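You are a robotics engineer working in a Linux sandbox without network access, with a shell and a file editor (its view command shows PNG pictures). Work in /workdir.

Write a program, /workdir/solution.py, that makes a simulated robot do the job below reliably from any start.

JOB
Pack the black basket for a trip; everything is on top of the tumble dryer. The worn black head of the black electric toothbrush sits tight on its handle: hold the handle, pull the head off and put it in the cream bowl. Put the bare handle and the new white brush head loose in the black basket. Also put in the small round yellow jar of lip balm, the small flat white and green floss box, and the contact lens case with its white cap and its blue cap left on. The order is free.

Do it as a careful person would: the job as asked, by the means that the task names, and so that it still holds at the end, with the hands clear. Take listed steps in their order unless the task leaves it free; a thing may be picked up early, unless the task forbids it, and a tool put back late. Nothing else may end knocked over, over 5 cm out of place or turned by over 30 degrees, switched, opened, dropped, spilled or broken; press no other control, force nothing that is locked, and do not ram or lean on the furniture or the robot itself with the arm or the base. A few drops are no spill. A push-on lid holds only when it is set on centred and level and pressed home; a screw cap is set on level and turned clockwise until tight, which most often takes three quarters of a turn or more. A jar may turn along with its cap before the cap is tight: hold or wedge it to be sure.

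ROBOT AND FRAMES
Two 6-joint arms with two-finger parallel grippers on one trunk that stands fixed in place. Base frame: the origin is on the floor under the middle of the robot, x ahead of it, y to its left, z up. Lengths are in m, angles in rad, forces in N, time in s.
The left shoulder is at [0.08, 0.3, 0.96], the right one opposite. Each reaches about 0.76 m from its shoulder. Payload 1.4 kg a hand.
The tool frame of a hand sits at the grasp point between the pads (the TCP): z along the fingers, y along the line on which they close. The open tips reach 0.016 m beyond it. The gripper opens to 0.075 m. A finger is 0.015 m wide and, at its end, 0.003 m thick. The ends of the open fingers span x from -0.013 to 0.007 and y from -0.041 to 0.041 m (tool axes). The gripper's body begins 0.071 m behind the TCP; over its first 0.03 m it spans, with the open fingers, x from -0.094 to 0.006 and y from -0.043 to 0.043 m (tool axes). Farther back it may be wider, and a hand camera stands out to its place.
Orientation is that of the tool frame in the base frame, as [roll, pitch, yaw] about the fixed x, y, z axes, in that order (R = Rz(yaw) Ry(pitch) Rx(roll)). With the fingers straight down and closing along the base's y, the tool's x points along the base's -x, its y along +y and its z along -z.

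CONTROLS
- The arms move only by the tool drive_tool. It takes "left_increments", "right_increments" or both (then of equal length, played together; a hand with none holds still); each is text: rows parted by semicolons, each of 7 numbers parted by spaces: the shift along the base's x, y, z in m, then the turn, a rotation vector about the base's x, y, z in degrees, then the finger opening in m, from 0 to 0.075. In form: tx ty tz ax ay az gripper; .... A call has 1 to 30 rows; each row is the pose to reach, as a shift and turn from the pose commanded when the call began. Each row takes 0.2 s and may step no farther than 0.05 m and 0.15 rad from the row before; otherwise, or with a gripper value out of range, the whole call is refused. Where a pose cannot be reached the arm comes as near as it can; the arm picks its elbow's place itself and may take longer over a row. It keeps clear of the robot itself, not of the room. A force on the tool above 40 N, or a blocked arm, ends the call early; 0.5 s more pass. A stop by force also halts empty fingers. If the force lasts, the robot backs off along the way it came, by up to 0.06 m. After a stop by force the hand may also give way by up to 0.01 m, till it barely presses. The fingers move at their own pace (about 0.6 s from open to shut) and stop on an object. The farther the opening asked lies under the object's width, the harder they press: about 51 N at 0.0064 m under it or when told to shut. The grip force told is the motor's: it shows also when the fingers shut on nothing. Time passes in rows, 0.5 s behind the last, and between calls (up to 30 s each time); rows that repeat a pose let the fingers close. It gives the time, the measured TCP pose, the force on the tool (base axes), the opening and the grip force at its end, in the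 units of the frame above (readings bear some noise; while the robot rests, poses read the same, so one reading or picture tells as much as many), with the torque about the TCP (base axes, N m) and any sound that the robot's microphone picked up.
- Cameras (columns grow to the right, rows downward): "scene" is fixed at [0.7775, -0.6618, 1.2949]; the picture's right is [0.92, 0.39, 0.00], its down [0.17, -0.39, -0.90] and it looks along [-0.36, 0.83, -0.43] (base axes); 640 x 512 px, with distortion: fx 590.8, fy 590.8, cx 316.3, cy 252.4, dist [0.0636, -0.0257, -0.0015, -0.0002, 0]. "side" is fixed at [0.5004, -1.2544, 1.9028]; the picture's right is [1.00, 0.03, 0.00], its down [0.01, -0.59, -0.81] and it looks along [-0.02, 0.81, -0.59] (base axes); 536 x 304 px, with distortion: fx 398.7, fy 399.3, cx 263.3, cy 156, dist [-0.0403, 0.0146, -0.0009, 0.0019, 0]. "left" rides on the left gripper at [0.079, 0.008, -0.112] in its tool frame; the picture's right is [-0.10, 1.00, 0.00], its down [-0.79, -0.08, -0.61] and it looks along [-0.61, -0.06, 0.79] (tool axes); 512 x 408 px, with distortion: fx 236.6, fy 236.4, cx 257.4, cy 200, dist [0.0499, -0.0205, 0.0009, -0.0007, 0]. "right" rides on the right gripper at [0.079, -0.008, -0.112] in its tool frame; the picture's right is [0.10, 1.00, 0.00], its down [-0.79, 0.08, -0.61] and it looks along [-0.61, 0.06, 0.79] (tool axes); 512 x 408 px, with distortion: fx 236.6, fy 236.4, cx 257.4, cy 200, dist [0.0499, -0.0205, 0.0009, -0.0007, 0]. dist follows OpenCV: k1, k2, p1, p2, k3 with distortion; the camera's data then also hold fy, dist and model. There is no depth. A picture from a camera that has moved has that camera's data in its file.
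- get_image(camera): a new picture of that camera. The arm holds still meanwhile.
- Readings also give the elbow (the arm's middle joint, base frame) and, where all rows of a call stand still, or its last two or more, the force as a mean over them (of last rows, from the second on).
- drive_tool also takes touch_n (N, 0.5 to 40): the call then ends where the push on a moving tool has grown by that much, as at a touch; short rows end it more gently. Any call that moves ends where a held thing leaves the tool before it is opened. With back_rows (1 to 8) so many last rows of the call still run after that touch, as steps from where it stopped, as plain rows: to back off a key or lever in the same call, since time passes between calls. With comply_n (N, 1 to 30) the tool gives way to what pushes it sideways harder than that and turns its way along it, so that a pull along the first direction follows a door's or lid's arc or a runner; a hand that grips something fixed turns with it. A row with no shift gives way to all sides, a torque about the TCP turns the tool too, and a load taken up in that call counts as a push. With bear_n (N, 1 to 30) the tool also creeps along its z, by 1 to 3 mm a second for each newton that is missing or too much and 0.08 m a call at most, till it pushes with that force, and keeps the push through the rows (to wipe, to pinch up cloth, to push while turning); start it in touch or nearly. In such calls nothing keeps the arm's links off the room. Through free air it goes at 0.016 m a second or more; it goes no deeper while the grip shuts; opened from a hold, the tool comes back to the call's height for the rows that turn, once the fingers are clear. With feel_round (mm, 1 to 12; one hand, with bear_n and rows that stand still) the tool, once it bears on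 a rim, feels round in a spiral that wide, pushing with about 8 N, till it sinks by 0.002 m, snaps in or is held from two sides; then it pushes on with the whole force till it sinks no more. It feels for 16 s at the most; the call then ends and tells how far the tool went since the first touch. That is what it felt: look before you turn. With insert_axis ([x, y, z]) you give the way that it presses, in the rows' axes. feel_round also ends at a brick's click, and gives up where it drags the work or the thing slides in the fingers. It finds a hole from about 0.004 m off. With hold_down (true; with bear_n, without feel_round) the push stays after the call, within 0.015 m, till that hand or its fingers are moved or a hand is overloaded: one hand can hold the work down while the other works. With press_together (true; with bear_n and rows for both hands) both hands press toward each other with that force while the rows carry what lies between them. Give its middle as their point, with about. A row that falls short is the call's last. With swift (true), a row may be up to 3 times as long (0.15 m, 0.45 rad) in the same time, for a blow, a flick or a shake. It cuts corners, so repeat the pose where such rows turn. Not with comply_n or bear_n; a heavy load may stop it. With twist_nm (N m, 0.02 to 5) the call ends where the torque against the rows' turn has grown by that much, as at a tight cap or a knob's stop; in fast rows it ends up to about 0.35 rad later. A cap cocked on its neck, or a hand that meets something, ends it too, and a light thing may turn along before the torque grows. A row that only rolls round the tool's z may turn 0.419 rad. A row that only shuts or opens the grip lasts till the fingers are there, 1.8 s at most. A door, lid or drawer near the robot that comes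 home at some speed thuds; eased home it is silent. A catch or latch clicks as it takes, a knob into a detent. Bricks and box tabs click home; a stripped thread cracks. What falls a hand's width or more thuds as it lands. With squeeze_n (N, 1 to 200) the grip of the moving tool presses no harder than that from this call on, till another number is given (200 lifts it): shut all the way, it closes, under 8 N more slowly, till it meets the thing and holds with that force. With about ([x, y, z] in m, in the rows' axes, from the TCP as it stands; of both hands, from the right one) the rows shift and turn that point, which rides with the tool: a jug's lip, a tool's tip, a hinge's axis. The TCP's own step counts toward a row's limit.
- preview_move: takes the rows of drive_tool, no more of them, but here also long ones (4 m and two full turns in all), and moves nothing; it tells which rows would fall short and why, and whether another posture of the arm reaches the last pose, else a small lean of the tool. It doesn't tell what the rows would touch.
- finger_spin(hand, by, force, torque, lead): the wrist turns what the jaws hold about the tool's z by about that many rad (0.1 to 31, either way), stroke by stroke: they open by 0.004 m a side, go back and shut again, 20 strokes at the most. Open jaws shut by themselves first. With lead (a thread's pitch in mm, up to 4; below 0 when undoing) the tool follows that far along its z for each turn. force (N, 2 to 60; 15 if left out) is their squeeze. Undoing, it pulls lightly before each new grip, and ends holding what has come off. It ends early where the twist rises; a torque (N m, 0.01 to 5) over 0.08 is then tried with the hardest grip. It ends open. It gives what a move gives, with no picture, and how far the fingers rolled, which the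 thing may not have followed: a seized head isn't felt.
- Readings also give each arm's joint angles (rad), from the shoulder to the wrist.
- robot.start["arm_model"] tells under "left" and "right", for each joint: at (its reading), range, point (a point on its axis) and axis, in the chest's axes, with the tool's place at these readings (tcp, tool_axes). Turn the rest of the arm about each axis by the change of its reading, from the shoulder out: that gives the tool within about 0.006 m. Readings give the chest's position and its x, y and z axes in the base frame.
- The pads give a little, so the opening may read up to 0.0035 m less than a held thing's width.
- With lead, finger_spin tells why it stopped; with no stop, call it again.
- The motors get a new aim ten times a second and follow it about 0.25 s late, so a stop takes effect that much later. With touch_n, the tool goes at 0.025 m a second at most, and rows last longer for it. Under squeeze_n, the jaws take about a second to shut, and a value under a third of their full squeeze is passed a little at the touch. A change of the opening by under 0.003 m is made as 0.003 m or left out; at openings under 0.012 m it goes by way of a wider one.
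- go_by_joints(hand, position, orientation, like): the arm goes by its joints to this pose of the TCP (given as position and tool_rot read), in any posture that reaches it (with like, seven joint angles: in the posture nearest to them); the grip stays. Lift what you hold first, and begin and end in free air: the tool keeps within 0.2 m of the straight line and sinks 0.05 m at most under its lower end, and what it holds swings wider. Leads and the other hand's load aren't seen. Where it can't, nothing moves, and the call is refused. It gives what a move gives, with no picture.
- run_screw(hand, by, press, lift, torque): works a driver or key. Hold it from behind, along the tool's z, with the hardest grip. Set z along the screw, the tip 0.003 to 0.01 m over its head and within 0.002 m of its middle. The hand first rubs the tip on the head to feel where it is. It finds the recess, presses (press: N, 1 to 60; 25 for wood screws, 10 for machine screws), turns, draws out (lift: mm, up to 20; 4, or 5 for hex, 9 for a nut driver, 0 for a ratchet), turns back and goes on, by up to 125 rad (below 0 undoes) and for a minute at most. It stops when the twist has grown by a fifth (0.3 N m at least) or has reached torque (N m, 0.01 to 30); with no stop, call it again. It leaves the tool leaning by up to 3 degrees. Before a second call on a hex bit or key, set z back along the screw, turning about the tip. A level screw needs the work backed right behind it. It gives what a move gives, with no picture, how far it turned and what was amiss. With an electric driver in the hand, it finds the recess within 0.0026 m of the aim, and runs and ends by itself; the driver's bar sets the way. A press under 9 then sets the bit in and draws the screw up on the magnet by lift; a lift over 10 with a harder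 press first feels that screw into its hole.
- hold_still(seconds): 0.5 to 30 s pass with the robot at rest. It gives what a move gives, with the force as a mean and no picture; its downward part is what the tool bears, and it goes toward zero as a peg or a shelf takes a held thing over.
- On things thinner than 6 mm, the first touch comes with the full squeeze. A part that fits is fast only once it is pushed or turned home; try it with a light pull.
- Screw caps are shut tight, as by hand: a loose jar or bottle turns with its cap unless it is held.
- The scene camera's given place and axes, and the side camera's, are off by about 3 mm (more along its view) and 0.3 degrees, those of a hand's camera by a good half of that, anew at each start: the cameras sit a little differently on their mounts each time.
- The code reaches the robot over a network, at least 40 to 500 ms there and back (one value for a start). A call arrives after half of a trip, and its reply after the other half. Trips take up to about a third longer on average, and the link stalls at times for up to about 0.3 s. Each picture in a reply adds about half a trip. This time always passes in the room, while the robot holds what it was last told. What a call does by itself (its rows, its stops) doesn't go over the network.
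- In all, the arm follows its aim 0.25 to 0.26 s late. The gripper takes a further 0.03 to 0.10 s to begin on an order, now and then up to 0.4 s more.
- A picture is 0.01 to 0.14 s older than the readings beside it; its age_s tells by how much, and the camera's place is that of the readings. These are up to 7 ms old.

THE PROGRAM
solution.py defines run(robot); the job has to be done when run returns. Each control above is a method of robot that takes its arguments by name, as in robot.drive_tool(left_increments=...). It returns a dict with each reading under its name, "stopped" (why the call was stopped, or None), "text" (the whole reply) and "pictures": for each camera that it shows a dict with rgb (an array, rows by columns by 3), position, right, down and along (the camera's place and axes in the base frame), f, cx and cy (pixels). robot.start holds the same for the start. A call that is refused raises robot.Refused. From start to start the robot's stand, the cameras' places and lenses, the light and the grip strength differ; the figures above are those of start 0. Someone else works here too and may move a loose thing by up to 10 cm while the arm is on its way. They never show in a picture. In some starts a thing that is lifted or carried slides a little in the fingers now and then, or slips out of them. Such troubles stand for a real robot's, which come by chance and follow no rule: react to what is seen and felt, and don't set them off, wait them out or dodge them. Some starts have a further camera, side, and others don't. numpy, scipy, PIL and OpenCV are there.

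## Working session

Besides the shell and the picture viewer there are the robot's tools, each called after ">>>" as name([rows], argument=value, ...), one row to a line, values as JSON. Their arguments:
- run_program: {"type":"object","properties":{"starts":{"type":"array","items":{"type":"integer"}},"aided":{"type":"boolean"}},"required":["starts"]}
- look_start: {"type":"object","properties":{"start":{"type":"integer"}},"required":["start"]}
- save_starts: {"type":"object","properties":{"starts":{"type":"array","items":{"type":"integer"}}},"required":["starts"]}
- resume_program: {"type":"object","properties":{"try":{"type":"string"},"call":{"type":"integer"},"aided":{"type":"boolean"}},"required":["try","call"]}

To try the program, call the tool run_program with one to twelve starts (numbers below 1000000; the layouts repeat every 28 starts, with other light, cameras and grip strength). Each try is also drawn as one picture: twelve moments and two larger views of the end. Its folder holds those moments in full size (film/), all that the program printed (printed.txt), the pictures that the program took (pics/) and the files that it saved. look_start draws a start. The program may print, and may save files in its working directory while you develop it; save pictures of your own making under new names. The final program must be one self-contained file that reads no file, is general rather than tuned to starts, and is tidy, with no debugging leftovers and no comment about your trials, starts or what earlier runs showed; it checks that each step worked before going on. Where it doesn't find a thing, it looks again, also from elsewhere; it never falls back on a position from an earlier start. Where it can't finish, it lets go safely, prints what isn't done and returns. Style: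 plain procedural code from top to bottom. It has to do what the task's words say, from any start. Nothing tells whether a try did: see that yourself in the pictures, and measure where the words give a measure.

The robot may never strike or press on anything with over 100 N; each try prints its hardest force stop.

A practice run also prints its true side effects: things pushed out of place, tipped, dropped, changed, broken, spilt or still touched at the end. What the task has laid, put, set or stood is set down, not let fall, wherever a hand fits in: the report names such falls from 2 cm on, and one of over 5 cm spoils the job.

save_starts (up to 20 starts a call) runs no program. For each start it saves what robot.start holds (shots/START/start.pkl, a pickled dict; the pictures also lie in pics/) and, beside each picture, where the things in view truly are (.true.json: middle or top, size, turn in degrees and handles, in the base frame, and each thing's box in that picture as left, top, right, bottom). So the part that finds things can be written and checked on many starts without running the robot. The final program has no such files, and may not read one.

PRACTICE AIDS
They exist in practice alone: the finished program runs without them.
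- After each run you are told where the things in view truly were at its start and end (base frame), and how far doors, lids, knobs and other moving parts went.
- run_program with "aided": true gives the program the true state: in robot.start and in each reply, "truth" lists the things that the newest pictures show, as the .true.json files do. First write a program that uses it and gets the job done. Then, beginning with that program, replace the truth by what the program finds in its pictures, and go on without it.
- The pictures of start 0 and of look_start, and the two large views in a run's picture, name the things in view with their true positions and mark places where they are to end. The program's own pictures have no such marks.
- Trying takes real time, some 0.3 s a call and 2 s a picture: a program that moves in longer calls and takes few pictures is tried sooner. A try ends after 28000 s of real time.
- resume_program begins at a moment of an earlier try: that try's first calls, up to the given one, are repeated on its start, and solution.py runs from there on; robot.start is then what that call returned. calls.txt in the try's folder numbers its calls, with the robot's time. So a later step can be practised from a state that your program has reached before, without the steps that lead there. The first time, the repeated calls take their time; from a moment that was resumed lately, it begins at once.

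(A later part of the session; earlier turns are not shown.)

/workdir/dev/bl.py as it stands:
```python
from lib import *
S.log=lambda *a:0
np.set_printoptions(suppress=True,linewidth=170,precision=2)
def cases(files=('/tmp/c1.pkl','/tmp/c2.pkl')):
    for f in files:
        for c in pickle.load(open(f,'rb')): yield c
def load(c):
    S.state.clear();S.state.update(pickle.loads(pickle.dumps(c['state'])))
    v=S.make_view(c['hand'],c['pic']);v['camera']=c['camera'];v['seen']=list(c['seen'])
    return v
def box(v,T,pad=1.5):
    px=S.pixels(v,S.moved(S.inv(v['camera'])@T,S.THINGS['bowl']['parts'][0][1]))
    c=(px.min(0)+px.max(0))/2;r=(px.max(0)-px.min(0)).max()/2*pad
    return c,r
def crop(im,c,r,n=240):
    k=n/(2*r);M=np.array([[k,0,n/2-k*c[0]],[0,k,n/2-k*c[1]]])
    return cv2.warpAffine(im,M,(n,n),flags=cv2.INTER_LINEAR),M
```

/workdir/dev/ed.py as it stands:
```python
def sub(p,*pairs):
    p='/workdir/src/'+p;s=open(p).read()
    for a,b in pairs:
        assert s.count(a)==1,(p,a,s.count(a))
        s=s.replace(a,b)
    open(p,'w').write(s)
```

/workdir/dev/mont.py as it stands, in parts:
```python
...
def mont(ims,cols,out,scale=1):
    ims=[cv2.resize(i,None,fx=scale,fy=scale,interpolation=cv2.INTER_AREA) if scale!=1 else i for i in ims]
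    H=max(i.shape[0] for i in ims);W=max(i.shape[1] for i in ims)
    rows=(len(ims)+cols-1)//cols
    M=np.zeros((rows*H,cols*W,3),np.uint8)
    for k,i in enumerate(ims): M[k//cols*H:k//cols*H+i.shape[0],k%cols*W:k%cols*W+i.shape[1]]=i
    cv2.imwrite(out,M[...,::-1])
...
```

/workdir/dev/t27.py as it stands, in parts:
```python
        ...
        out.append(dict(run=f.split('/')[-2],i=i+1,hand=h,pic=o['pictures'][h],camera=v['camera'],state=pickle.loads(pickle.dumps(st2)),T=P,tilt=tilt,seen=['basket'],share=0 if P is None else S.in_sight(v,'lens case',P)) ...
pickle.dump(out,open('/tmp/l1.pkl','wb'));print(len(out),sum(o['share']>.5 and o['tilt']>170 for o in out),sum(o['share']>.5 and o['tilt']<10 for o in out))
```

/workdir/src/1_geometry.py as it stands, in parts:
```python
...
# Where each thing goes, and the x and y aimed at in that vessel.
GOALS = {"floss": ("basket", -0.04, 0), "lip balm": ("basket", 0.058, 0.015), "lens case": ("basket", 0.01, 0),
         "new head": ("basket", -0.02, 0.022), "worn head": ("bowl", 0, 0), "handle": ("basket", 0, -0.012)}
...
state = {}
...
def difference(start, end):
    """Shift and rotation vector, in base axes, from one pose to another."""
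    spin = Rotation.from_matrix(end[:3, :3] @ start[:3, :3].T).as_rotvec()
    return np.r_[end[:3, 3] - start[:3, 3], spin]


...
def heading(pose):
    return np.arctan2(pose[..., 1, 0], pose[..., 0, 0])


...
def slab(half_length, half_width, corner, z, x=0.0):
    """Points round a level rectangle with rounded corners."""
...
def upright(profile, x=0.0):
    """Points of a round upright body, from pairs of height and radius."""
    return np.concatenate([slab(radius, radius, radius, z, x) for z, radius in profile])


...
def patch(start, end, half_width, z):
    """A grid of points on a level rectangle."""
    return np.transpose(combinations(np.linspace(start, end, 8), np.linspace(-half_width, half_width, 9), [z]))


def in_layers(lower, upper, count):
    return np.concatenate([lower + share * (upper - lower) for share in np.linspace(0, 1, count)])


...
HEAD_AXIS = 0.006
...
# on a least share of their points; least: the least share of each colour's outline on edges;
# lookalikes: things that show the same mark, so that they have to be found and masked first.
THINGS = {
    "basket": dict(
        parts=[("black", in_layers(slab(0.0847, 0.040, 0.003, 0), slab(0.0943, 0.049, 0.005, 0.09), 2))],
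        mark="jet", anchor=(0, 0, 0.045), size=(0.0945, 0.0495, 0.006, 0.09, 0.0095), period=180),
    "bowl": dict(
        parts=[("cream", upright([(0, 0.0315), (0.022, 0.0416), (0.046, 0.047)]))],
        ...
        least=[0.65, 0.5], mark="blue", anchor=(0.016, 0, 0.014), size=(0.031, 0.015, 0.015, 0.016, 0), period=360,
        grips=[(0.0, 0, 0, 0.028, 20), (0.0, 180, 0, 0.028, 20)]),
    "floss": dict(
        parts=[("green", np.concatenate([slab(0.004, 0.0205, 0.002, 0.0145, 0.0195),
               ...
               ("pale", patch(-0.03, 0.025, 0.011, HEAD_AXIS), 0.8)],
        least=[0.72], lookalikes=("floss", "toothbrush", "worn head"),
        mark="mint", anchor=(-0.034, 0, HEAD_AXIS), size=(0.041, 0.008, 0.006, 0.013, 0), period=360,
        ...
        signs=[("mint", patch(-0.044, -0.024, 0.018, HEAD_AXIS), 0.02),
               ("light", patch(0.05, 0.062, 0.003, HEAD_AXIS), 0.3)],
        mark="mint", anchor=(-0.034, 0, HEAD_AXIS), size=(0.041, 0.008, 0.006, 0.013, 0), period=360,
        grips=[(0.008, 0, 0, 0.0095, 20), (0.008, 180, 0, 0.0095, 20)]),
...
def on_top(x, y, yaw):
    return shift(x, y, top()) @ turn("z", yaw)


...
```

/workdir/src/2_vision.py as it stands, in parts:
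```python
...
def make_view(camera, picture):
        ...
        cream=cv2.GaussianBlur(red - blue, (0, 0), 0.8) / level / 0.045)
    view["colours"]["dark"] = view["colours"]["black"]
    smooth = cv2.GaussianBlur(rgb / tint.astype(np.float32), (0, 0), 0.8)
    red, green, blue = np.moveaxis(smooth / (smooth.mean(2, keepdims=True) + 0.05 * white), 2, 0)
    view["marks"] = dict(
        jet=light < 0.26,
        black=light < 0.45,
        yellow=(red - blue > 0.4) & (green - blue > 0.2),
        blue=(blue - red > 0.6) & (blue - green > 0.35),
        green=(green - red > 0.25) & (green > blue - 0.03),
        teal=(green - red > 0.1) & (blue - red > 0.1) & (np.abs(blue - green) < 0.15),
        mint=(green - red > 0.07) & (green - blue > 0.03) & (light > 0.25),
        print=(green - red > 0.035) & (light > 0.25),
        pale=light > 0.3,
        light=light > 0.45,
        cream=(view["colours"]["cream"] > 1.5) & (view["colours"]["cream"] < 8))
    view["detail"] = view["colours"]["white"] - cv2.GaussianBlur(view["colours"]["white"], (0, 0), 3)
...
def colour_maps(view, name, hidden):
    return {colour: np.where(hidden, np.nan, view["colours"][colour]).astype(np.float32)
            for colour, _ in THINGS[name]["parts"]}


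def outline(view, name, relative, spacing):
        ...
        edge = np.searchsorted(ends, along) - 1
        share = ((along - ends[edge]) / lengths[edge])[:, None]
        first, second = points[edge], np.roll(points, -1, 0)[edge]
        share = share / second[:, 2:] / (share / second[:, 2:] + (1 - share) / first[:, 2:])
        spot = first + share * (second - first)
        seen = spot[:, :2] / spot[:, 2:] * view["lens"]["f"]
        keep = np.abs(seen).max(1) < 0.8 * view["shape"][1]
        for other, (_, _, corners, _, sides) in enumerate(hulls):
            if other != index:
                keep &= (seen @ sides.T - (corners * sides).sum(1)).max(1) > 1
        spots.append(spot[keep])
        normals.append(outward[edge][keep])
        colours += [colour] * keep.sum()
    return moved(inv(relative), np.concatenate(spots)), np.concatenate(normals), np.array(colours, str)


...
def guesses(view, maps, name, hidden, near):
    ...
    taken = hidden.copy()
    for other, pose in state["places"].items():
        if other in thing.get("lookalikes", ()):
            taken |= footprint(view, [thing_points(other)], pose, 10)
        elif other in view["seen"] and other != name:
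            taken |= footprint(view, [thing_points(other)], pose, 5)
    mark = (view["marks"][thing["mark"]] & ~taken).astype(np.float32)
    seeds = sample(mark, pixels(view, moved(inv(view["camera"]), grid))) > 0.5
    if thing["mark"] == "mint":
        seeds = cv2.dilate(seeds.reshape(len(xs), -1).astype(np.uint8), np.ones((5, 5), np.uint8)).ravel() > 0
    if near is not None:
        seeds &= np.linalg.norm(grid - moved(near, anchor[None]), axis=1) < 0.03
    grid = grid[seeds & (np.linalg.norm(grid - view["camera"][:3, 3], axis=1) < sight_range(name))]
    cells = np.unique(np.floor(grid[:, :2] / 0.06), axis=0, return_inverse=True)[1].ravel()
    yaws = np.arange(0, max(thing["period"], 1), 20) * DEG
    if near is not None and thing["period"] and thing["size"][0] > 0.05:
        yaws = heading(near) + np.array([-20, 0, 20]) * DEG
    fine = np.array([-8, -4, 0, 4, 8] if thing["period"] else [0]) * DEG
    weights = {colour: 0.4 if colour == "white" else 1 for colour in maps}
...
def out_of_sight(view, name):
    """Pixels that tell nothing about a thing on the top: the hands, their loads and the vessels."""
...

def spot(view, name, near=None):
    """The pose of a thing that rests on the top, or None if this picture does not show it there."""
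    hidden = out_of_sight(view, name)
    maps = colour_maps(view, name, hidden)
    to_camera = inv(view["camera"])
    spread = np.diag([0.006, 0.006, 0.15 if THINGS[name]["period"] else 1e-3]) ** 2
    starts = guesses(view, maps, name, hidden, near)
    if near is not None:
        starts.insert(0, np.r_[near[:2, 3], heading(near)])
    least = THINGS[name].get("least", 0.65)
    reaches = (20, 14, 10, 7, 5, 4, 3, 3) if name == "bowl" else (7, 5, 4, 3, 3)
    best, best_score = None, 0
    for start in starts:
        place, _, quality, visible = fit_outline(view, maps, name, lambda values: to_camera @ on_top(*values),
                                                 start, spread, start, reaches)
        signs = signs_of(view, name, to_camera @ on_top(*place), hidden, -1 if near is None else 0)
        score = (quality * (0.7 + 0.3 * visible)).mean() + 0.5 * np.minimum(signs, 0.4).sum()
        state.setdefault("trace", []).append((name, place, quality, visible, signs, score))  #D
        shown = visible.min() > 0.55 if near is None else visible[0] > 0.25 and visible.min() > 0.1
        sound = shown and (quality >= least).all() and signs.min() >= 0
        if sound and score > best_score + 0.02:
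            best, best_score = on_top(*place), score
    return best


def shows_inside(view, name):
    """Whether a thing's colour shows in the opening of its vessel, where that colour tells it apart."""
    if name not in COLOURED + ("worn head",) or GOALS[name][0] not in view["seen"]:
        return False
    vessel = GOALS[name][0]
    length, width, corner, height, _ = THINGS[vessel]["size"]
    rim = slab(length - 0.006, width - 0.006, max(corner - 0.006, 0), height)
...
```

View /workdir/dev/v.png

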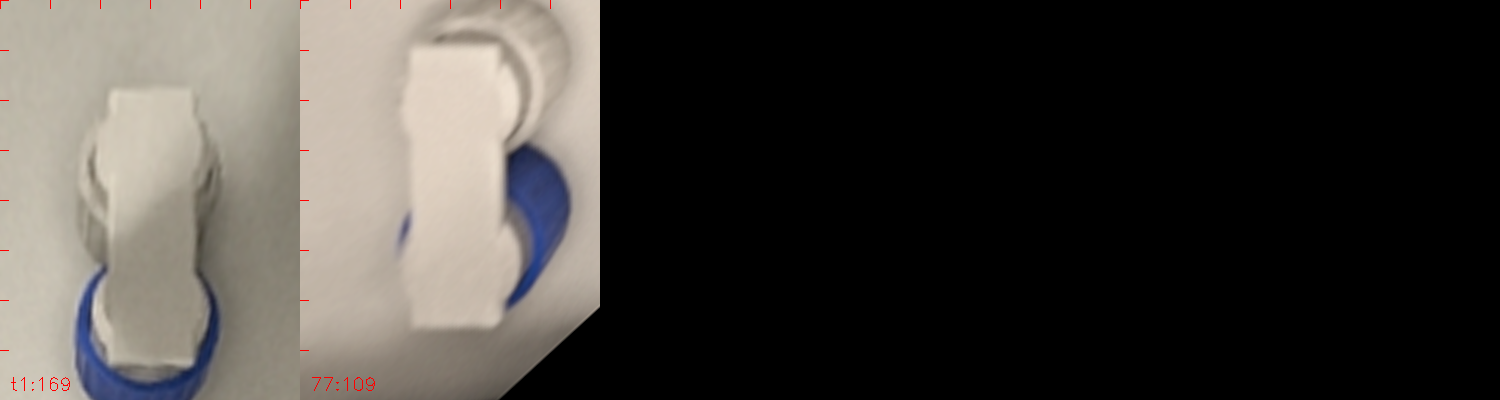

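```bash
cd /workdir/dev && cp -r ../src src_v8 && python - <<'E'
from ed import sub
sub('1_geometry.py',
('''# lookalikes: things that show the same mark, so that they have to be found and masked first.
''','''# lookalikes: things that show the same mark, so that they have to be found and masked first;
# halo: how many grid steps the anchor may lie from the mark; fallen: another look that a thing
# may have after a fall; covered: the first part lies under the others.
'''),
('''        grips=[(0.0, 0, 0, 0.028, 20), (0.0, 180, 0, 0.028, 20)]),
''','''        grips=[(0.0, 0, 0, 0.028, 20), (0.0, 180, 0, 0.028, 20)], fallen=["upturned case"]),
    "upturned case": dict(
        parts=[("blue", upright([(0.001, 0.015), (0.011, 0.015)], 0.016)),
               ("white", in_layers(slab(0.028, 0.009, 0.001, 0.014), slab(0.028, 0.009, 0.001, 0.016), 2))]
        + [("white", upright([(0.011, 0.012), (0.016, 0.012)], x)) for x in (-0.016, 0.016)],
        least=[0.65, 0.45], covered=True, halo=3,
        mark="blue", anchor=(0.016, 0, 0), size=(0.031, 0.015, 0.015, 0.016, 0), period=360),
'''),
('''least=[0.72], lookalikes=("floss", "toothbrush", "worn head"),''','''least=[0.72], lookalikes=("floss", "toothbrush", "worn head"), halo=2,'''),
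('''               ("light", patch(0.05, 0.062, 0.003, HEAD_AXIS), 0.3)],
''','''               ("light", patch(0.05, 0.062, 0.003, HEAD_AXIS), 0.3)], halo=2,
'''))
sub('2_vision.py',
('''            if other != index:
''','''            if other != index and not (other == 0 and THINGS[name].get("covered")):
'''),
('''    if thing["mark"] == "mint":
        seeds = cv2.dilate(seeds.reshape(len(xs), -1).astype(np.uint8), np.ones((5, 5), np.uint8)).ravel() > 0
''','''    halo = np.ones((2 * thing.get("halo", 0) + 1,) * 2, np.uint8)
    seeds = cv2.dilate(seeds.reshape(len(xs), -1).astype(np.uint8), halo).ravel() > 0
'''),
('''blue=(blue - red > 0.6) & (blue - green > 0.35),''','''blue=(blue - green > 0.22) & (blue - green > 1.8 * (green - red)),'''))
E
cat > t29.py <<'E'
from bl import *
import data
ims=[];res=[]
for c in cases(['/tmp/l1.pkl']):
    v=load(c);r={}
    for m in('lens case','upturned case'):
        S.state['trace']=[];t0=time.time();E=S.spot(v,m);tr=sorted(S.state['trace'],key=lambda t:-t[-1])
        ok=[t for t in tr if E is not None and np.allclose(t[1][:2],E[:2,3])]
        t=(ok or tr or [None])[0]
        err=None if t is None or c['T'] is None else np.r_[(t[1][:2]-c['T'][:2,3])*1e3,(np.degrees(t[1][2]-S.heading(c['T']))+180)%360-180]
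        r[m]=(E is not None,err,None if t is None else t[2],None if t is None else t[-1],time.time()-t0,None if t is None else S.on_top(*t[1]))
    res.append((c['run'],c['i'],c['tilt'],c['share'],r))
    if c['share']>.5 and c['tilt']>170:
        u=r['upturned case'];print(c['run'],c['i'],'d%.2f'%np.linalg.norm(c['camera'][:3,3]-c['T'][:3,3]),*u[:4],'| up',*r['lens case'][:4:3])
        im=data.crop(v,'upturned case',c['T'],190,draw=u[5] if u[5] is not None else False);im=(255*(im/255.)**.7).astype(np.uint8);cv2.putText(im,c['run'][-2:]+f":{c['i']} {u[0]}",(2,14),0,.5,(0,0,255),1);ims.append(im)
mont(ims,8,'/workdir/dev/v.png')
U=[x for x in res if x[3]>.5 and x[2]<10]
print('upright',len(U),'found',sum(x[4]['lens case'][0] for x in U),'upturned model passes',[(x[:2],x[4]['upturned case'][2:4],x[4]['lens case'][3]) for x in U if x[4]['upturned case'][0]])
print('unseen but found',[(x[:4],m,x[4][m][1:4]) for x in res for m in x[4] if x[4][m][0] and (x[4][m][1] is None or np.abs(x[4][m][1][:2]).max()>20)])
print('time',np.max([x[4]['upturned case'][4] for x in res]),np.max([x[4]['lens case'][4] for x in res]))
E
python t29.py
```

```text
026_start1 159 d0.27 True [-0.73  0.91  1.59] [1. 1.] 1.0 | up False 0.30686274509803924
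026_start1 161 d0.39 True [0.48 0.84 3.4 ] [0.94 0.95] 0.9424342105263157 | up False 0.625
026_start1 163 d0.33 True [-0.52  0.56  1.06] [1. 1.] 1.0 | up False 0.2012820512820513
026_start1 167 d0.33 True [-0.96  0.29  1.57] [1. 1.] 1.0 | up False 0.4833333333333333
026_start1 169 d0.20 True [-0.5  -3.81 -0.38] [1.   0.95] 0.975609756097561 | up False 0.21739811912225704
026_start2 172 d0.30 True [-0.66 -3.1   8.55] [1.   0.96] 0.970467032967033 | up False 0.48878571428571427
026_start2 176 d0.36 True [ 0.23 -2.8  10.45] [1.   0.94] 0.9368055555555554 | up False 0.5944295900178252
026_start2 180 d0.34 True [ 0.26 -1.28 -1.95] [1. 1.] 0.982 | up False 0.433048433048433
026_start2 182 d0.39 True [ 0.42 -2.41 -3.41] [0.94 1.  ] 0.9276276276276276 | up False 0.3798494983277592
026_start2 186 d0.35 True [-1.02 -1.68 -1.44] [1. 1.] 0.9785714285714285 | up False 0.6328320802005012
026_start2 195 d0.38 False None None None | up False None
026_start2 201 d0.39 False None None None | up False None
026_start2 216 d0.30 True [-0.13 -4.73  9.41] [0.95 0.93] 0.9410755148741419 | up False 0.6568314726209463
026_start2 230 d0.31 True [ 0.16 -3.01  2.74] [1.   0.97] 0.9691119691119692 | up False 0.7227450980392156
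026_start2 265 d0.36 True [ 1.37  1.06 -4.02] [1. 1.] 0.9543478260869565 | up True 0.7492408557625949
026_start3 147 d0.29 True [ 0.69 -1.84  1.57] [1.   0.82] 0.9107142857142857 | up False 0.5100111234705228
026_start3 149 d0.33 True [ 0.89 -2.89  0.65] [0.9  0.78] 0.841304347826087 | up False 0.34608695652173915
026_start3 151 d0.26 True [ 1.61 -1.64  2.37] [0.97 0.78] 0.8565081095815729 | up False 0.19909146341463413
026_start3 155 d0.33 True [ 0.66 -3.73 -0.1 ] [1. 1.] 1.0 | up False 0.27375
026_start3 157 d0.31 True [ 1.25 -4.49 -4.37] [0.86 0.67] 0.7651515151515151 | up False None
026_start3 161 d0.33 True [-0.07 -2.81  3.11] [1.  0.9] 0.9516129032258065 | up False 0.3161290322580645
026_start3 238 d0.34 True [ 0.43 -1.3  -0.52] [0.9  0.71] 0.8041666666666667 | up False 0.3733974358974359
026_start3 240 d0.26 True [ 0.37 -1.14  0.82] [0.97 1.  ] 0.984375 | up False 0.22416392583752948
026_start5 137 d0.29 True [-1.3  -0.88  0.25] [1. 1.] 1.0 | up False 0.3653846153846154
026_start5 139 d0.38 True [1.61 0.33 0.11] [0.78 1.  ] 0.8888888888888888 | up False 0.13823529411764707
026_start5 141 d0.31 True [0.93 1.6  3.85] [0.91 0.92] 0.9128787878787878 | up False None
026_start5 143 d0.27 True [ 0.3  -2.48 -0.73] [1.   0.92] 0.9295112781954886 | up False None
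026_start5 145 d0.34 True [-0.02 -0.04  0.29] [1.   0.95] 0.9772727272727273 | up False 0.5534188034188035
026_start5 147 d0.36 True [-1.51 -2.36 -0.84] [1. 1.] 1.0 | up False None
026_start5 151 d0.35 False [-2.96  0.29 -1.57] [1.  0.9] 0.852719298245614 | up False 0.4240151515151515
026_start5 169 d0.17 False [-3.67 -2.29 -0.48] [1.   0.87] 0.7991553320580675 | up False None
026_start5 181 d0.28 True [-0.81 -1.26 -0.26] [0.93 1.  ] 0.9666666666666667 | up False None
026_start5 183 d0.17 False [-2.73 -2.44 -0.61] [1.   0.86] 0.7846207002457002 | up False None
026_start5 195 d0.28 True [-0.8  -1.47 -0.56] [0.93 1.  ] 0.9642857142857143 | up False None
026_start5 205 d0.25 True [ 7.1  -1.84 27.42] [0.91 0.57] 0.6999325171117323 | up False 0.2545025950381783
026_start5 228 d0.38 True [ 0.77  1.69 -2.12] [0.88 1.  ] 0.9375 | up False 0.1456140350877193
026_start5 230 d0.31 True [0.06 1.9  2.22] [0.91 0.91] 0.9110671936758893 | up False None
026_start5 232 d0.27 True [-0.84 -2.13 -0.65] [0.95 0.92] 0.910183066361556 | up False None
028_start77 77 d0.33 True [-1.44 -0.78  0.41] [0.9 1. ] 0.95 | up False 0.44956521739130434
028_start77 81 d0.37 True [0.33 2.09 0.98] [0.89 0.94] 0.904922385620915 | up False 0.5136363636363637
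028_start77 83 d0.34 True [ -1.71  -0.57 -10.52] [1.   0.93] 0.962962962962963 | up False 0.5333333333333333
028_start77 89 d0.28 True [ 0.91 -0.47 -0.93] [1. 1.] 1.0 | up False 0.5008445945945946
028_start77 109 d0.21 True [-0.7  -1.65  0.19] [0.84 1.  ] 0.9199999999999999 | up False 0.33323765786452353
028_start77 117 d0.25 True [ 0.77 -0.71 -0.04] [0.85 0.98] 0.8905714285714286 | up False 0.4575745561382447
028_start77 251 d0.37 True [0.38 2.49 0.86] [0.88 1.  ] 0.9267857142857143 | up False 0.534688995215311
028_start77 253 d0.34 True [ 1.64 -0.63  0.65] [0.77 0.96] 0.8646153846153846 | up False 0.4541666666666667
upright 92 found 80 upturned model passes [(('026_start0', 12), (array([1.  , 0.62]), np.float64(0.8095238095238095)), np.float64(1.0)), (('026_start0', 14), (array([1.  , 0.55]), np.float64(0.7758620689655172)), np.float64(0.9615384615384616)), (('026_start0', 71), (array([0.97, 0.65]), np.float64(0.8090909090909091)), np.float64(0.8977920227920227)), (('026_start0', 105), (array([1.  , 0.67]), np.float64(0.8333333333333333)), np.float64(1.0)), (('026_start0', 107), (array([1.  , 0.64]), np.float64(0.8214285714285714)), np.float64(0.8846153846153846)), (('026_start0', 109), (array([1.  , 0.67]), np.float64(0.8333333333333333)), np.float64(0.9666666666666667)), (('026_start0', 111), (array([1.  , 0.68]), np.float64(0.8421052631578947)), np.float64(0.9823529411764705)), (('026_start0', 113), (array([0.73, 0.47]), np.float64(0.6027777777777777)), np.float64(0.9027941176470589)), (('026_start0', 145), (array([1.  , 0.46]), np.float64(0.7291666666666666)), np.float64(1.0)), (('026_start0', 147), (array([1.  , 0.54]), np.float64(0.7692307692307692)), np.float64(0.9833333333333334)), (('026_start0', 159), (array([0.7 , 0.57]), np.float64(0.6326086956521739)), np.float64(1.0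)), (('026_start0', 161), (array([1. , 0.5]), np.float64(0.7392857142857143)), np.float64(0.9666666666666667)), (('026_start1', 12), (array([1.  , 0.75]), np.float64(0.875)), np.float64(0.9736842105263157)), (('026_start1', 69), (array([0.97, 0.66]), np.float64(0.8106274731486716)), np.float64(0.8979591836734694)), (('026_start1', 123), (array([0.9 , 0.73]), np.float64(0.8136363636363637)), np.float64(0.9761904761904762)), (('026_start1', 125), (array([1.  , 0.45]), np.float64(0.7126623376623377)), np.float64(0.8753522062732588)), (('026_start1', 133), (array([0.73, 0.61]), np.float64(0.6715447154471544)), np.float64(1.0)), (('026_start1', 145), (array([1.  , 0.59]), np.float64(0.7954545454545454)), np.float64(1.0)), (('026_start2', 12), (array([1. , 0.7]), np.float64(0.8478260869565217)), np.float64(1.0)), (('026_start2', 14), (array([0.94, 0.49]), np.float64(0.715486194477791)), np.float64(0.8375)), (('026_start2', 71), (array([0.96, 0.66]), np.float64(0.8097290640394088)), np.float64(0.8669082125603864)), (('026_start2', 83), (array([1.  , 0.49]), np.float64(0.7435897435897436)), np.float64(0.9838709677419355)), (('026_start2', 101), (array([1.  , 0.73]), np.float64(0.8636363636363636)), np.float64(1.0)), (('026_start2', 103), (array([0.94, 0.47]), np.float64(0.7052821128451381)), np.float64(0.85)), (('026_start2', 105), (array([1.  , 0.59]), np.float64(0.7941176470588236)), np.float64(1.0)), (('026_start2', 107), (array([0.9 , 0.58]), np.float64(0.7384615384615385)), np.float64(1.0)), (('026_start2', 134), (array([0.91, 0.73]), np.float64(0.8181818181818181)), np.float64(0.9761904761904762)), (('026_start2', 136), (array([0.94, 0.5 ]), np.float64(0.7205882352941176)), np.float64(0.8375)), (('026_start2', 138), (array([1.  , 0.47]), np.float64(0.7352941176470589)), np.float64(1.0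)), (('026_start2', 140), (array([1.  , 0.56]), np.float64(0.78)), np.float64(1.0)), (('026_start3', 12), (array([1.  , 0.45]), np.float64(0.725)), np.float64(1.0)), (('026_start3', 69), (array([0.97, 0.6 ]), np.float64(0.7838709677419355)), np.float64(0.8331586303284417)), (('026_start4', 12), (array([1.  , 0.75]), np.float64(0.875)), np.float64(1.0)), (('026_start4', 14), (array([0.94, 0.48]), np.float64(0.6840244550770866)), np.float64(0.8503508771929824)), (('026_start4', 69), (array([0.97, 0.59]), np.float64(0.7778405879027699)), np.float64(0.8645833333333333)), (('026_start4', 97), (array([0.79, 0.46]), np.float64(0.6245644599303136)), np.float64(0.875)), (('026_start4', 123), (array([0.79, 0.53]), np.float64(0.6586257309941521)), np.float64(0.9571428571428571)), (('026_start4', 126), (array([1.  , 0.57]), np.float64(0.7843137254901961)), np.float64(0.8996101364522417)), (('026_start5', 12), (array([0.9 , 0.74]), np.float64(0.8195652173913044)), np.float64(0.9761904761904762)), (('026_start5', 14), (array([1.  , 0.53]), np.float64(0.7647058823529411)), np.float64(0.8271777003484321)), (('026_start5', 70), (array([0.96, 0.62]), np.float64(0.7924876847290641)), np.float64(0.8557971014492753)), (('026_start5', 84), (array([1.  , 0.57]), np.float64(0.7868852459016393)), np.float64(0.8982213438735178)), (('026_start5', 86), (array([0.92, 0.48]), np.float64(0.6738403263403263)), np.float64(0.8678321678321678)), (('026_start5', 102), (array([0.92, 0.51]), np.float64(0.6853799267198575)), np.float64(0.8379761904761904)), (('028_start77', 12), (array([1.  , 0.57]), np.float64(0.7857142857142857)), np.float64(0.975)), (('028_start77', 41), (array([0.71, 0.56]), np.float64(0.635831381733021)), np.float64(0.7852891156462585)), (('028_start77', 43), (array([0.74, 0.57]), np.float64(0.6571428571428571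)), np.float64(0.7932738669238186)), (('027_start64', 12), (array([1.  , 0.73]), np.float64(0.8636363636363636)), np.float64(1.0)), (('027_start64', 14), (array([1.  , 0.51]), np.float64(0.7547169811320755)), np.float64(0.8372822299651568)), (('027_start64', 42), (array([1.  , 0.63]), np.float64(0.8135593220338984)), np.float64(0.8723404255319149)), (('027_start64', 77), (array([1.  , 0.46]), np.float64(0.7307692307692308)), np.float64(1.0)), (('027_start64', 91), (array([0.94, 0.49]), np.float64(0.7129360465116279)), np.float64(0.8571428571428572)), (('028_start73', 12), (array([0.9 , 0.64]), np.float64(0.77)), np.float64(1.0)), (('028_start73', 41), (array([1.  , 0.66]), np.float64(0.8278688524590163)), np.float64(0.8877551020408163)), (('028_start74', 12), (array([0.9 , 0.57]), np.float64(0.7357142857142858)), np.float64(1.0)), (('028_start74', 41), (array([0.94, 0.61]), np.float64(0.7732974910394266)), np.float64(0.8657407407407407)), (('028_start75', 12), (array([1. , 0.8]), np.float64(0.9)), np.float64(1.0)), (('028_start75', 14), (array([1.  , 0.56]), np.float64(0.748989898989899)), np.float64(0.8508281192491719)), (('028_start75', 42), (array([0.97, 0.68]), np.float64(0.8217416715371129)), np.float64(0.9268617021276595)), (('028_start75', 66), (array([0.93, 0.47]), np.float64(0.7027777777777777)), np.float64(0.8548387096774194))]
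unseen but found [(('026_start0', 113, 0, np.float64(0.7142857142857143)), 'upturned case', (array([  33.99,    8.22, -151.03]), array([0.73, 0.47]), np.float64(0.6027777777777777))), (('026_start0', 161, 0, np.float64(1.0)), 'upturned case', (array([ 17.77, -21.34,  84.98]), array([1. , 0.5]), np.float64(0.7392857142857143))), (('026_start1', 127, None, 0), 'lens case', (None, array([0.89, 1.  ]), np.float64(0.9444444444444444))), (('026_start1', 147, None, 0), 'lens case', (None, array([0.97, 1.  ]), np.float64(0.9833333333333334))), (('026_start1', 147, None, 0), 'upturned case', (None, array([1.  , 0.45]), np.float64(0.725))), (('026_start2', 267, 180, np.float64(0.32142857142857145)), 'upturned case', (array([  30.56,  -11.53, -157.9 ]), array([0.94, 0.55]), np.float64(0.6565367618492618))), (('026_start4', 109, None, 0), 'lens case', (None, array([1., 1.]), np.float64(1.0))), (('027_start64', 77, 0, np.float64(1.0)), 'upturned case', (array([ 26.77, -15.6 , 109.19]), array([1.  , 0.46]), np.float64(0.7307692307692308)))]
time 0.2975883483886719 0.1363658905029297
```

View /workdir/dev/v.png

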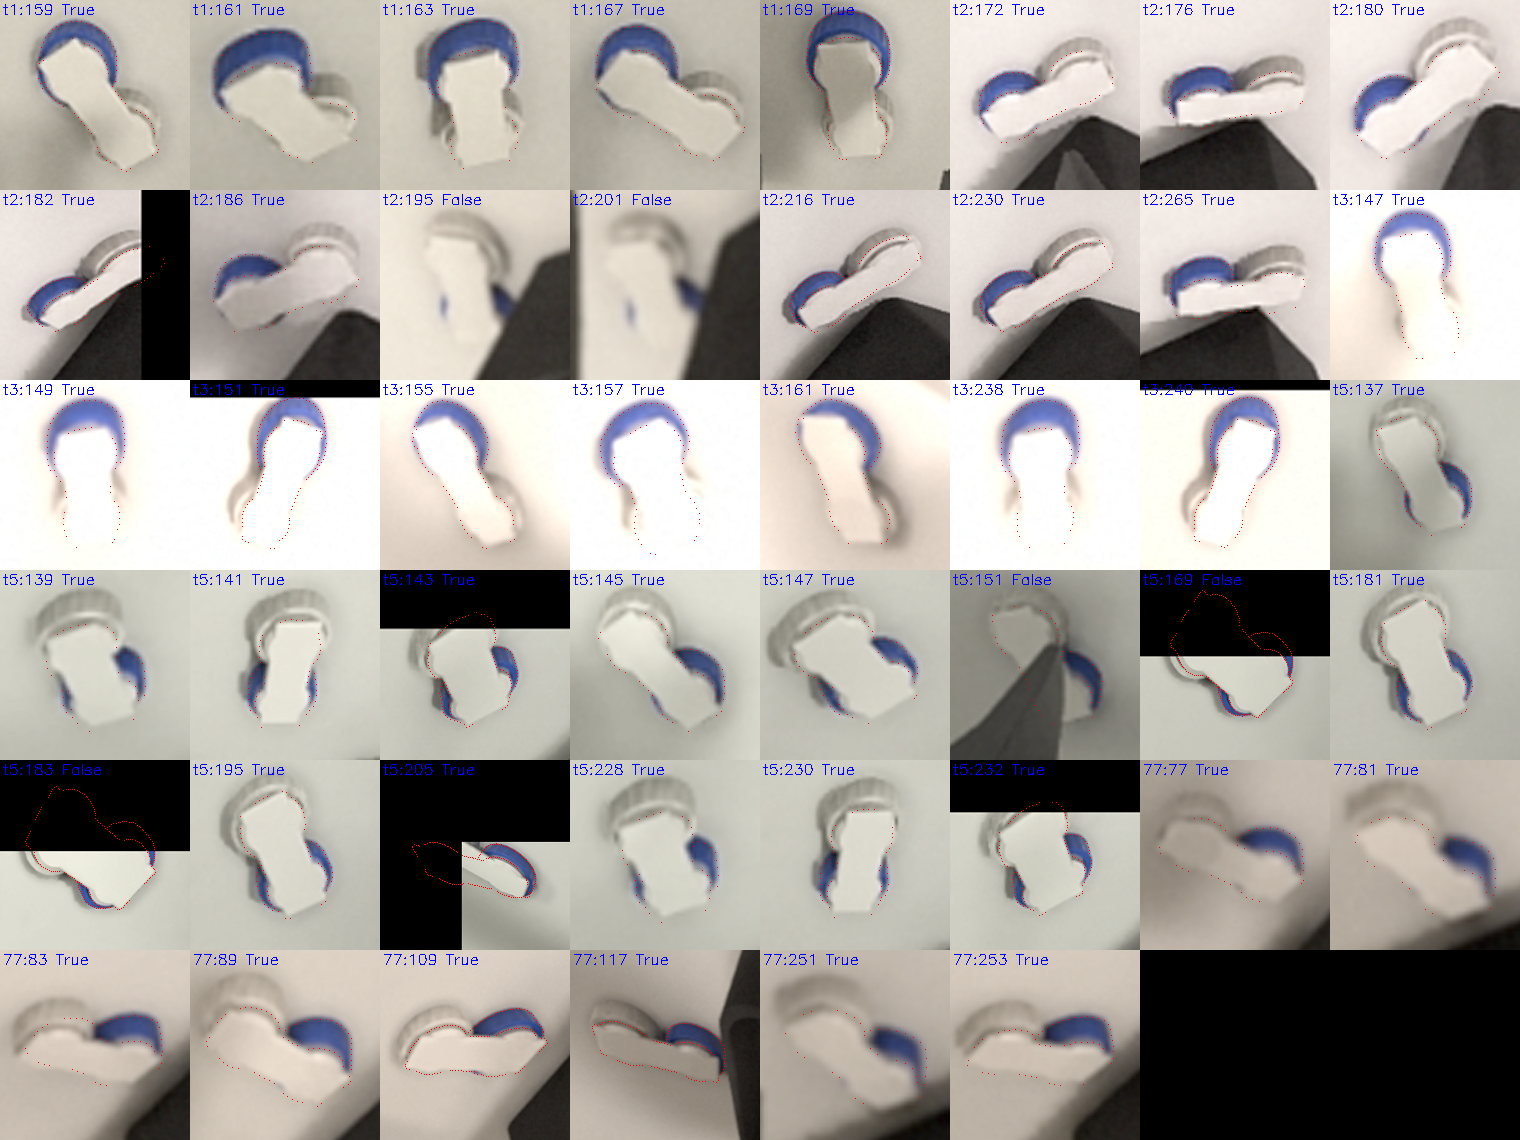

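```bash
cd /workdir/dev && python - <<'E'
from ed import sub
sub('1_geometry.py',('least=[0.65, 0.45], covered=True','least=[0.7, 0.65], covered=True'))
sub('2_vision.py',
('''def spot(view, name, near=None):
    """The pose of a thing that rests on the top, or None if this picture does not show it there."""
    hidden = out_of_sight(view, name)
    maps = colour_maps(view, name, hidden)
''','''def best_fit(view, name, hidden, near):
    """The score and the pose of the best sound fit of a thing that rests on the top (0 and None if there is none)."""
    maps = colour_maps(view, name, hidden)
'''),
('''            best, best_score = on_top(*place), score
    return best
''','''            best, best_score = on_top(*place), score
    return best_score, best


def spot(view, name, near=None):
    """The pose of a thing that rests on the top, or None if this picture does not show it there."""
    hidden = out_of_sight(view, name)
    looks = [name] + (THINGS[name].get("fallen", []) if name in state["lost"] else [])
    return max((best_fit(view, look, hidden, near) for look in looks), key=lambda fit: fit[0])[1]
'''))
E
sed -i 's/(best_fit(view, look, hidden, near) for look in looks)/(best_fit(view, model, hidden, near) for model in models)/; s/    looks = \[name\] + (THINGS/    models = [name] + (THINGS/' ../src/2_vision.py
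cat > t30.py <<'E'
from bl import *
n={}
for c in cases(['/tmp/l1.pkl']):
    v=load(c)
    if c['share']<=.5: 
        S.state['lost']['lens case']=np.eye(4);E=S.spot(v,'lens case')
        if E is not None and c['T'] is not None and np.linalg.norm(E[:2,3]-c['T'][:2,3])>.015: print('false',c['run'],c['i'],c['share'])
        continue
    kind='up' if c['tilt']<10 else 'flipped' if c['tilt']>170 else 'other'
    for mode in ('old','new','lost','near'):
        S.state['lost']={} if mode in('old','new') else {'lens case':np.eye(4)}
        if mode=='old':
            keep=v['marks']['blue'];rgb=cv2.GaussianBlur(c['pic']['rgb'].astype(np.float32),(0,0),1.06)
            r,g,b=np.moveaxis(rgb/(rgb.mean(2,keepdims=True)+9),2,0);v['marks']['blue']=(b-r>.6)&(b-g>.35)
        E=S.spot(v,'lens case',c['T'] if mode=='near' else None)
        if mode=='old': v['marks']['blue']=keep
        d=None if E is None else S.difference(c['T'],E)
        res='miss' if E is None else 'ok' if np.linalg.norm(d[:2])<.008 and abs(d[5])<.22 else 'bad'
        if res=='bad': print(kind,mode,c['run'],c['i'],d[:2]*1e3,np.degrees(d[5]),c['share'])
        n[kind,mode,res]=n.get((kind,mode,res),0)+1
for k in sorted(n): print(k,n[k])
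E
python t30.py; grep -h PICKED ../runs/026*/log.txt | awk '{print $4,$5,$6,$NF}' | sort | uniq -c; python t19.py "floss" "sealed floss box" 026 | cut -c1-150; cp v.png v1.png;  python t19.py "lip balm" "lip balm jar" 026 | cut -c1-150
```

```text
false 026_start2 142 0.4642857142857143
flipped new 026_start2 265 [ 1.72 -1.11] -16.879750323361783 0.8928571428571429
up old 028_start77 41 [0.8  8.72] -1.80508233530673 1.0
up new 028_start77 41 [0.8  8.72] -1.80508233530673 1.0
up lost 028_start77 41 [0.8  8.72] -1.80508233530673 1.0
up near 028_start77 41 [0.8  8.72] -1.80508233530673 1.0
('flipped', 'lost', 'miss') 6
('flipped', 'lost', 'ok') 40
('flipped', 'near', 'miss') 2
('flipped', 'near', 'ok') 44
('flipped', 'new', 'bad') 1
('flipped', 'new', 'miss') 45
('flipped', 'old', 'miss') 46
('up', 'lost', 'bad') 1
('up', 'lost', 'miss') 12
('up', 'lost', 'ok') 79
('up', 'near', 'bad') 1
('up', 'near', 'ok') 91
('up', 'new', 'bad') 1
('up', 'new', 'miss') 12
('up', 'new', 'ok') 79
('up', 'old', 'bad') 1
('up', 'old', 'miss') 12
('up', 'old', 'ok') 79
      1 floss left ([0.408, 0)
      1 floss left ([0.444, 0)
      1 floss left ([0.459, 0)
      2 floss left ([0.466, 0)
      1 floss left ([0.467, 0)
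      1 floss left ([0.469, 0)
      4 floss left ([0.47, 0)
      1 floss left ([0.474, 0)
      1 floss left ([0.475, 0)
      1 floss left ([0.479, 0)
      1 floss left ([0.511, 0)
      1 floss left ([0.52, 0)
      2 floss left ([0.521, 0)
      3 lens case None 180)
      1 lens case left 0)
     11 lens case right 0)
      1 lens case right 1)
      1 lens case right 180)
      2 lip balm None 0)
      2 lip balm None 180)
      1 lip balm None 90)
      8 lip balm right 0)
      1 lip balm right 3)
      1 lip balm right 6)
      3 lip balm right 90)
      1 lip balm right 91)
      1 new head None 92)
     10 new head right 90)
      2 new head right 91)
      4 new head right 92)
026_start0 83 True [0.631, -0.115, 0.868] -72.0 90 [ 0.64 -0.12 -0.  ] [1.] [1.] [0] 1.0
026_start0 85 False [0.631, -0.115, 0.868] -72.0 90 [ 0.64 -0.12  0.  ] [0.42] [1.] [0] 0.4230769230769231
026_start0 87 True [0.631, -0.115, 0.868] -72.0 90 [ 0.64 -0.12 -0.  ] [0.92] [1.] [0] 0.9230769230769231
026_start0 89 False [0.631, -0.115, 0.868] -72.0 90 [ 0.64 -0.12  0.  ] [0.43] [1.] [0] 0.4339622641509434
026_start0 265 False [0.786, -0.065, 0.868] -72.0 90 [ 0.79 -0.08 -0.  ] [0.61] [0.61] [0] 0.5396421845574388
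026_start1 81 True [0.583, -0.008, 0.868] -63.0 90 [ 0.59 -0.02  0.  ] [1.] [1.] [0] 1.0
026_start1 83 False [0.583, -0.008, 0.868] -63.0 90 [ 0.59 -0.02  0.  ] [0.48] [1.] [0] 0.48148148148148145
026_start1 85 True [0.583, -0.008, 0.868] -63.0 90 [ 0.59 -0.02 -0.  ] [0.92] [1.] [0] 0.9230769230769231
026_start1 87 False [0.583, -0.008, 0.868] -63.0 90 [ 0.59 -0.02  0.  ] [0.45] [1.] [0] 0.4528301886792453
026_start1 99 True [0.658, 0.046, 0.863] -28.0 180 [0.66 0.03 0.  ] [1.] [1.] [0] 1.0
026_start1 193 True [0.658, 0.046, 0.863] -28.0 180 [ 0.66  0.03 -0.  ] [1.] [1.] [0] 1.0
026_start1 207 True [0.658, 0.046, 0.863] -28.0 180 [0.66 0.03 0.  ] [1.] [1.] [0] 1.0
026_start1 221 True [0.658, 0.046, 0.863] -28.0 180 [ 0.66  0.03 -0.  ] [1.] [1.] [0] 1.0
026_start5 82 True [0.575, -0.064, 0.868] -69.0 90 [ 0.58 -0.07  0.  ] [0.94] [1.] [0] 0.9393939393939394
026_start5 84 False [0.575, -0.064, 0.868] -69.0 90 [ 0.58 -0.06  0.  ] [0.6] [0.87] [0] 0.5757692307692307
026_start5 86 True [0.575, -0.064, 0.868] -69.0 90 [ 0.58 -0.07  0.  ] [0.95] [1.] [0] 0.9459459459459459
026_start5 88 False [0.575, -0.064, 0.868] -69.0 90 [ 0.58 -0.06  0.  ] [0.57] [0.94] [0] 0.5615384615384614
026_start5 100 True [0.58, -0.071, 0.868] -69.0 90 [ 0.59 -0.08  0.  ] [0.95] [1.] [0] 0.9459459459459459
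026_start5 102 True [0.58, -0.071, 0.868] -69.0 90 [ 0.58 -0.07  0.  ] [0.67] [1.] [0] 0.6730769230769231Traceback (most recent call last):
  File "/workdir/dev/t19.py", line 21, in <module>
    mont(ims,8,'/workdir/dev/v.png')
    ~~~~^^^^^^^^^^^^^^^^^^^^^^^^^^^^
  File "/workdir/dev/mont.py", line 4, in mont
    H=max(i.shape[0] for i in ims);W=max(i.shape[1] for i in ims)
ValueError: max() iterable argument is empty
```

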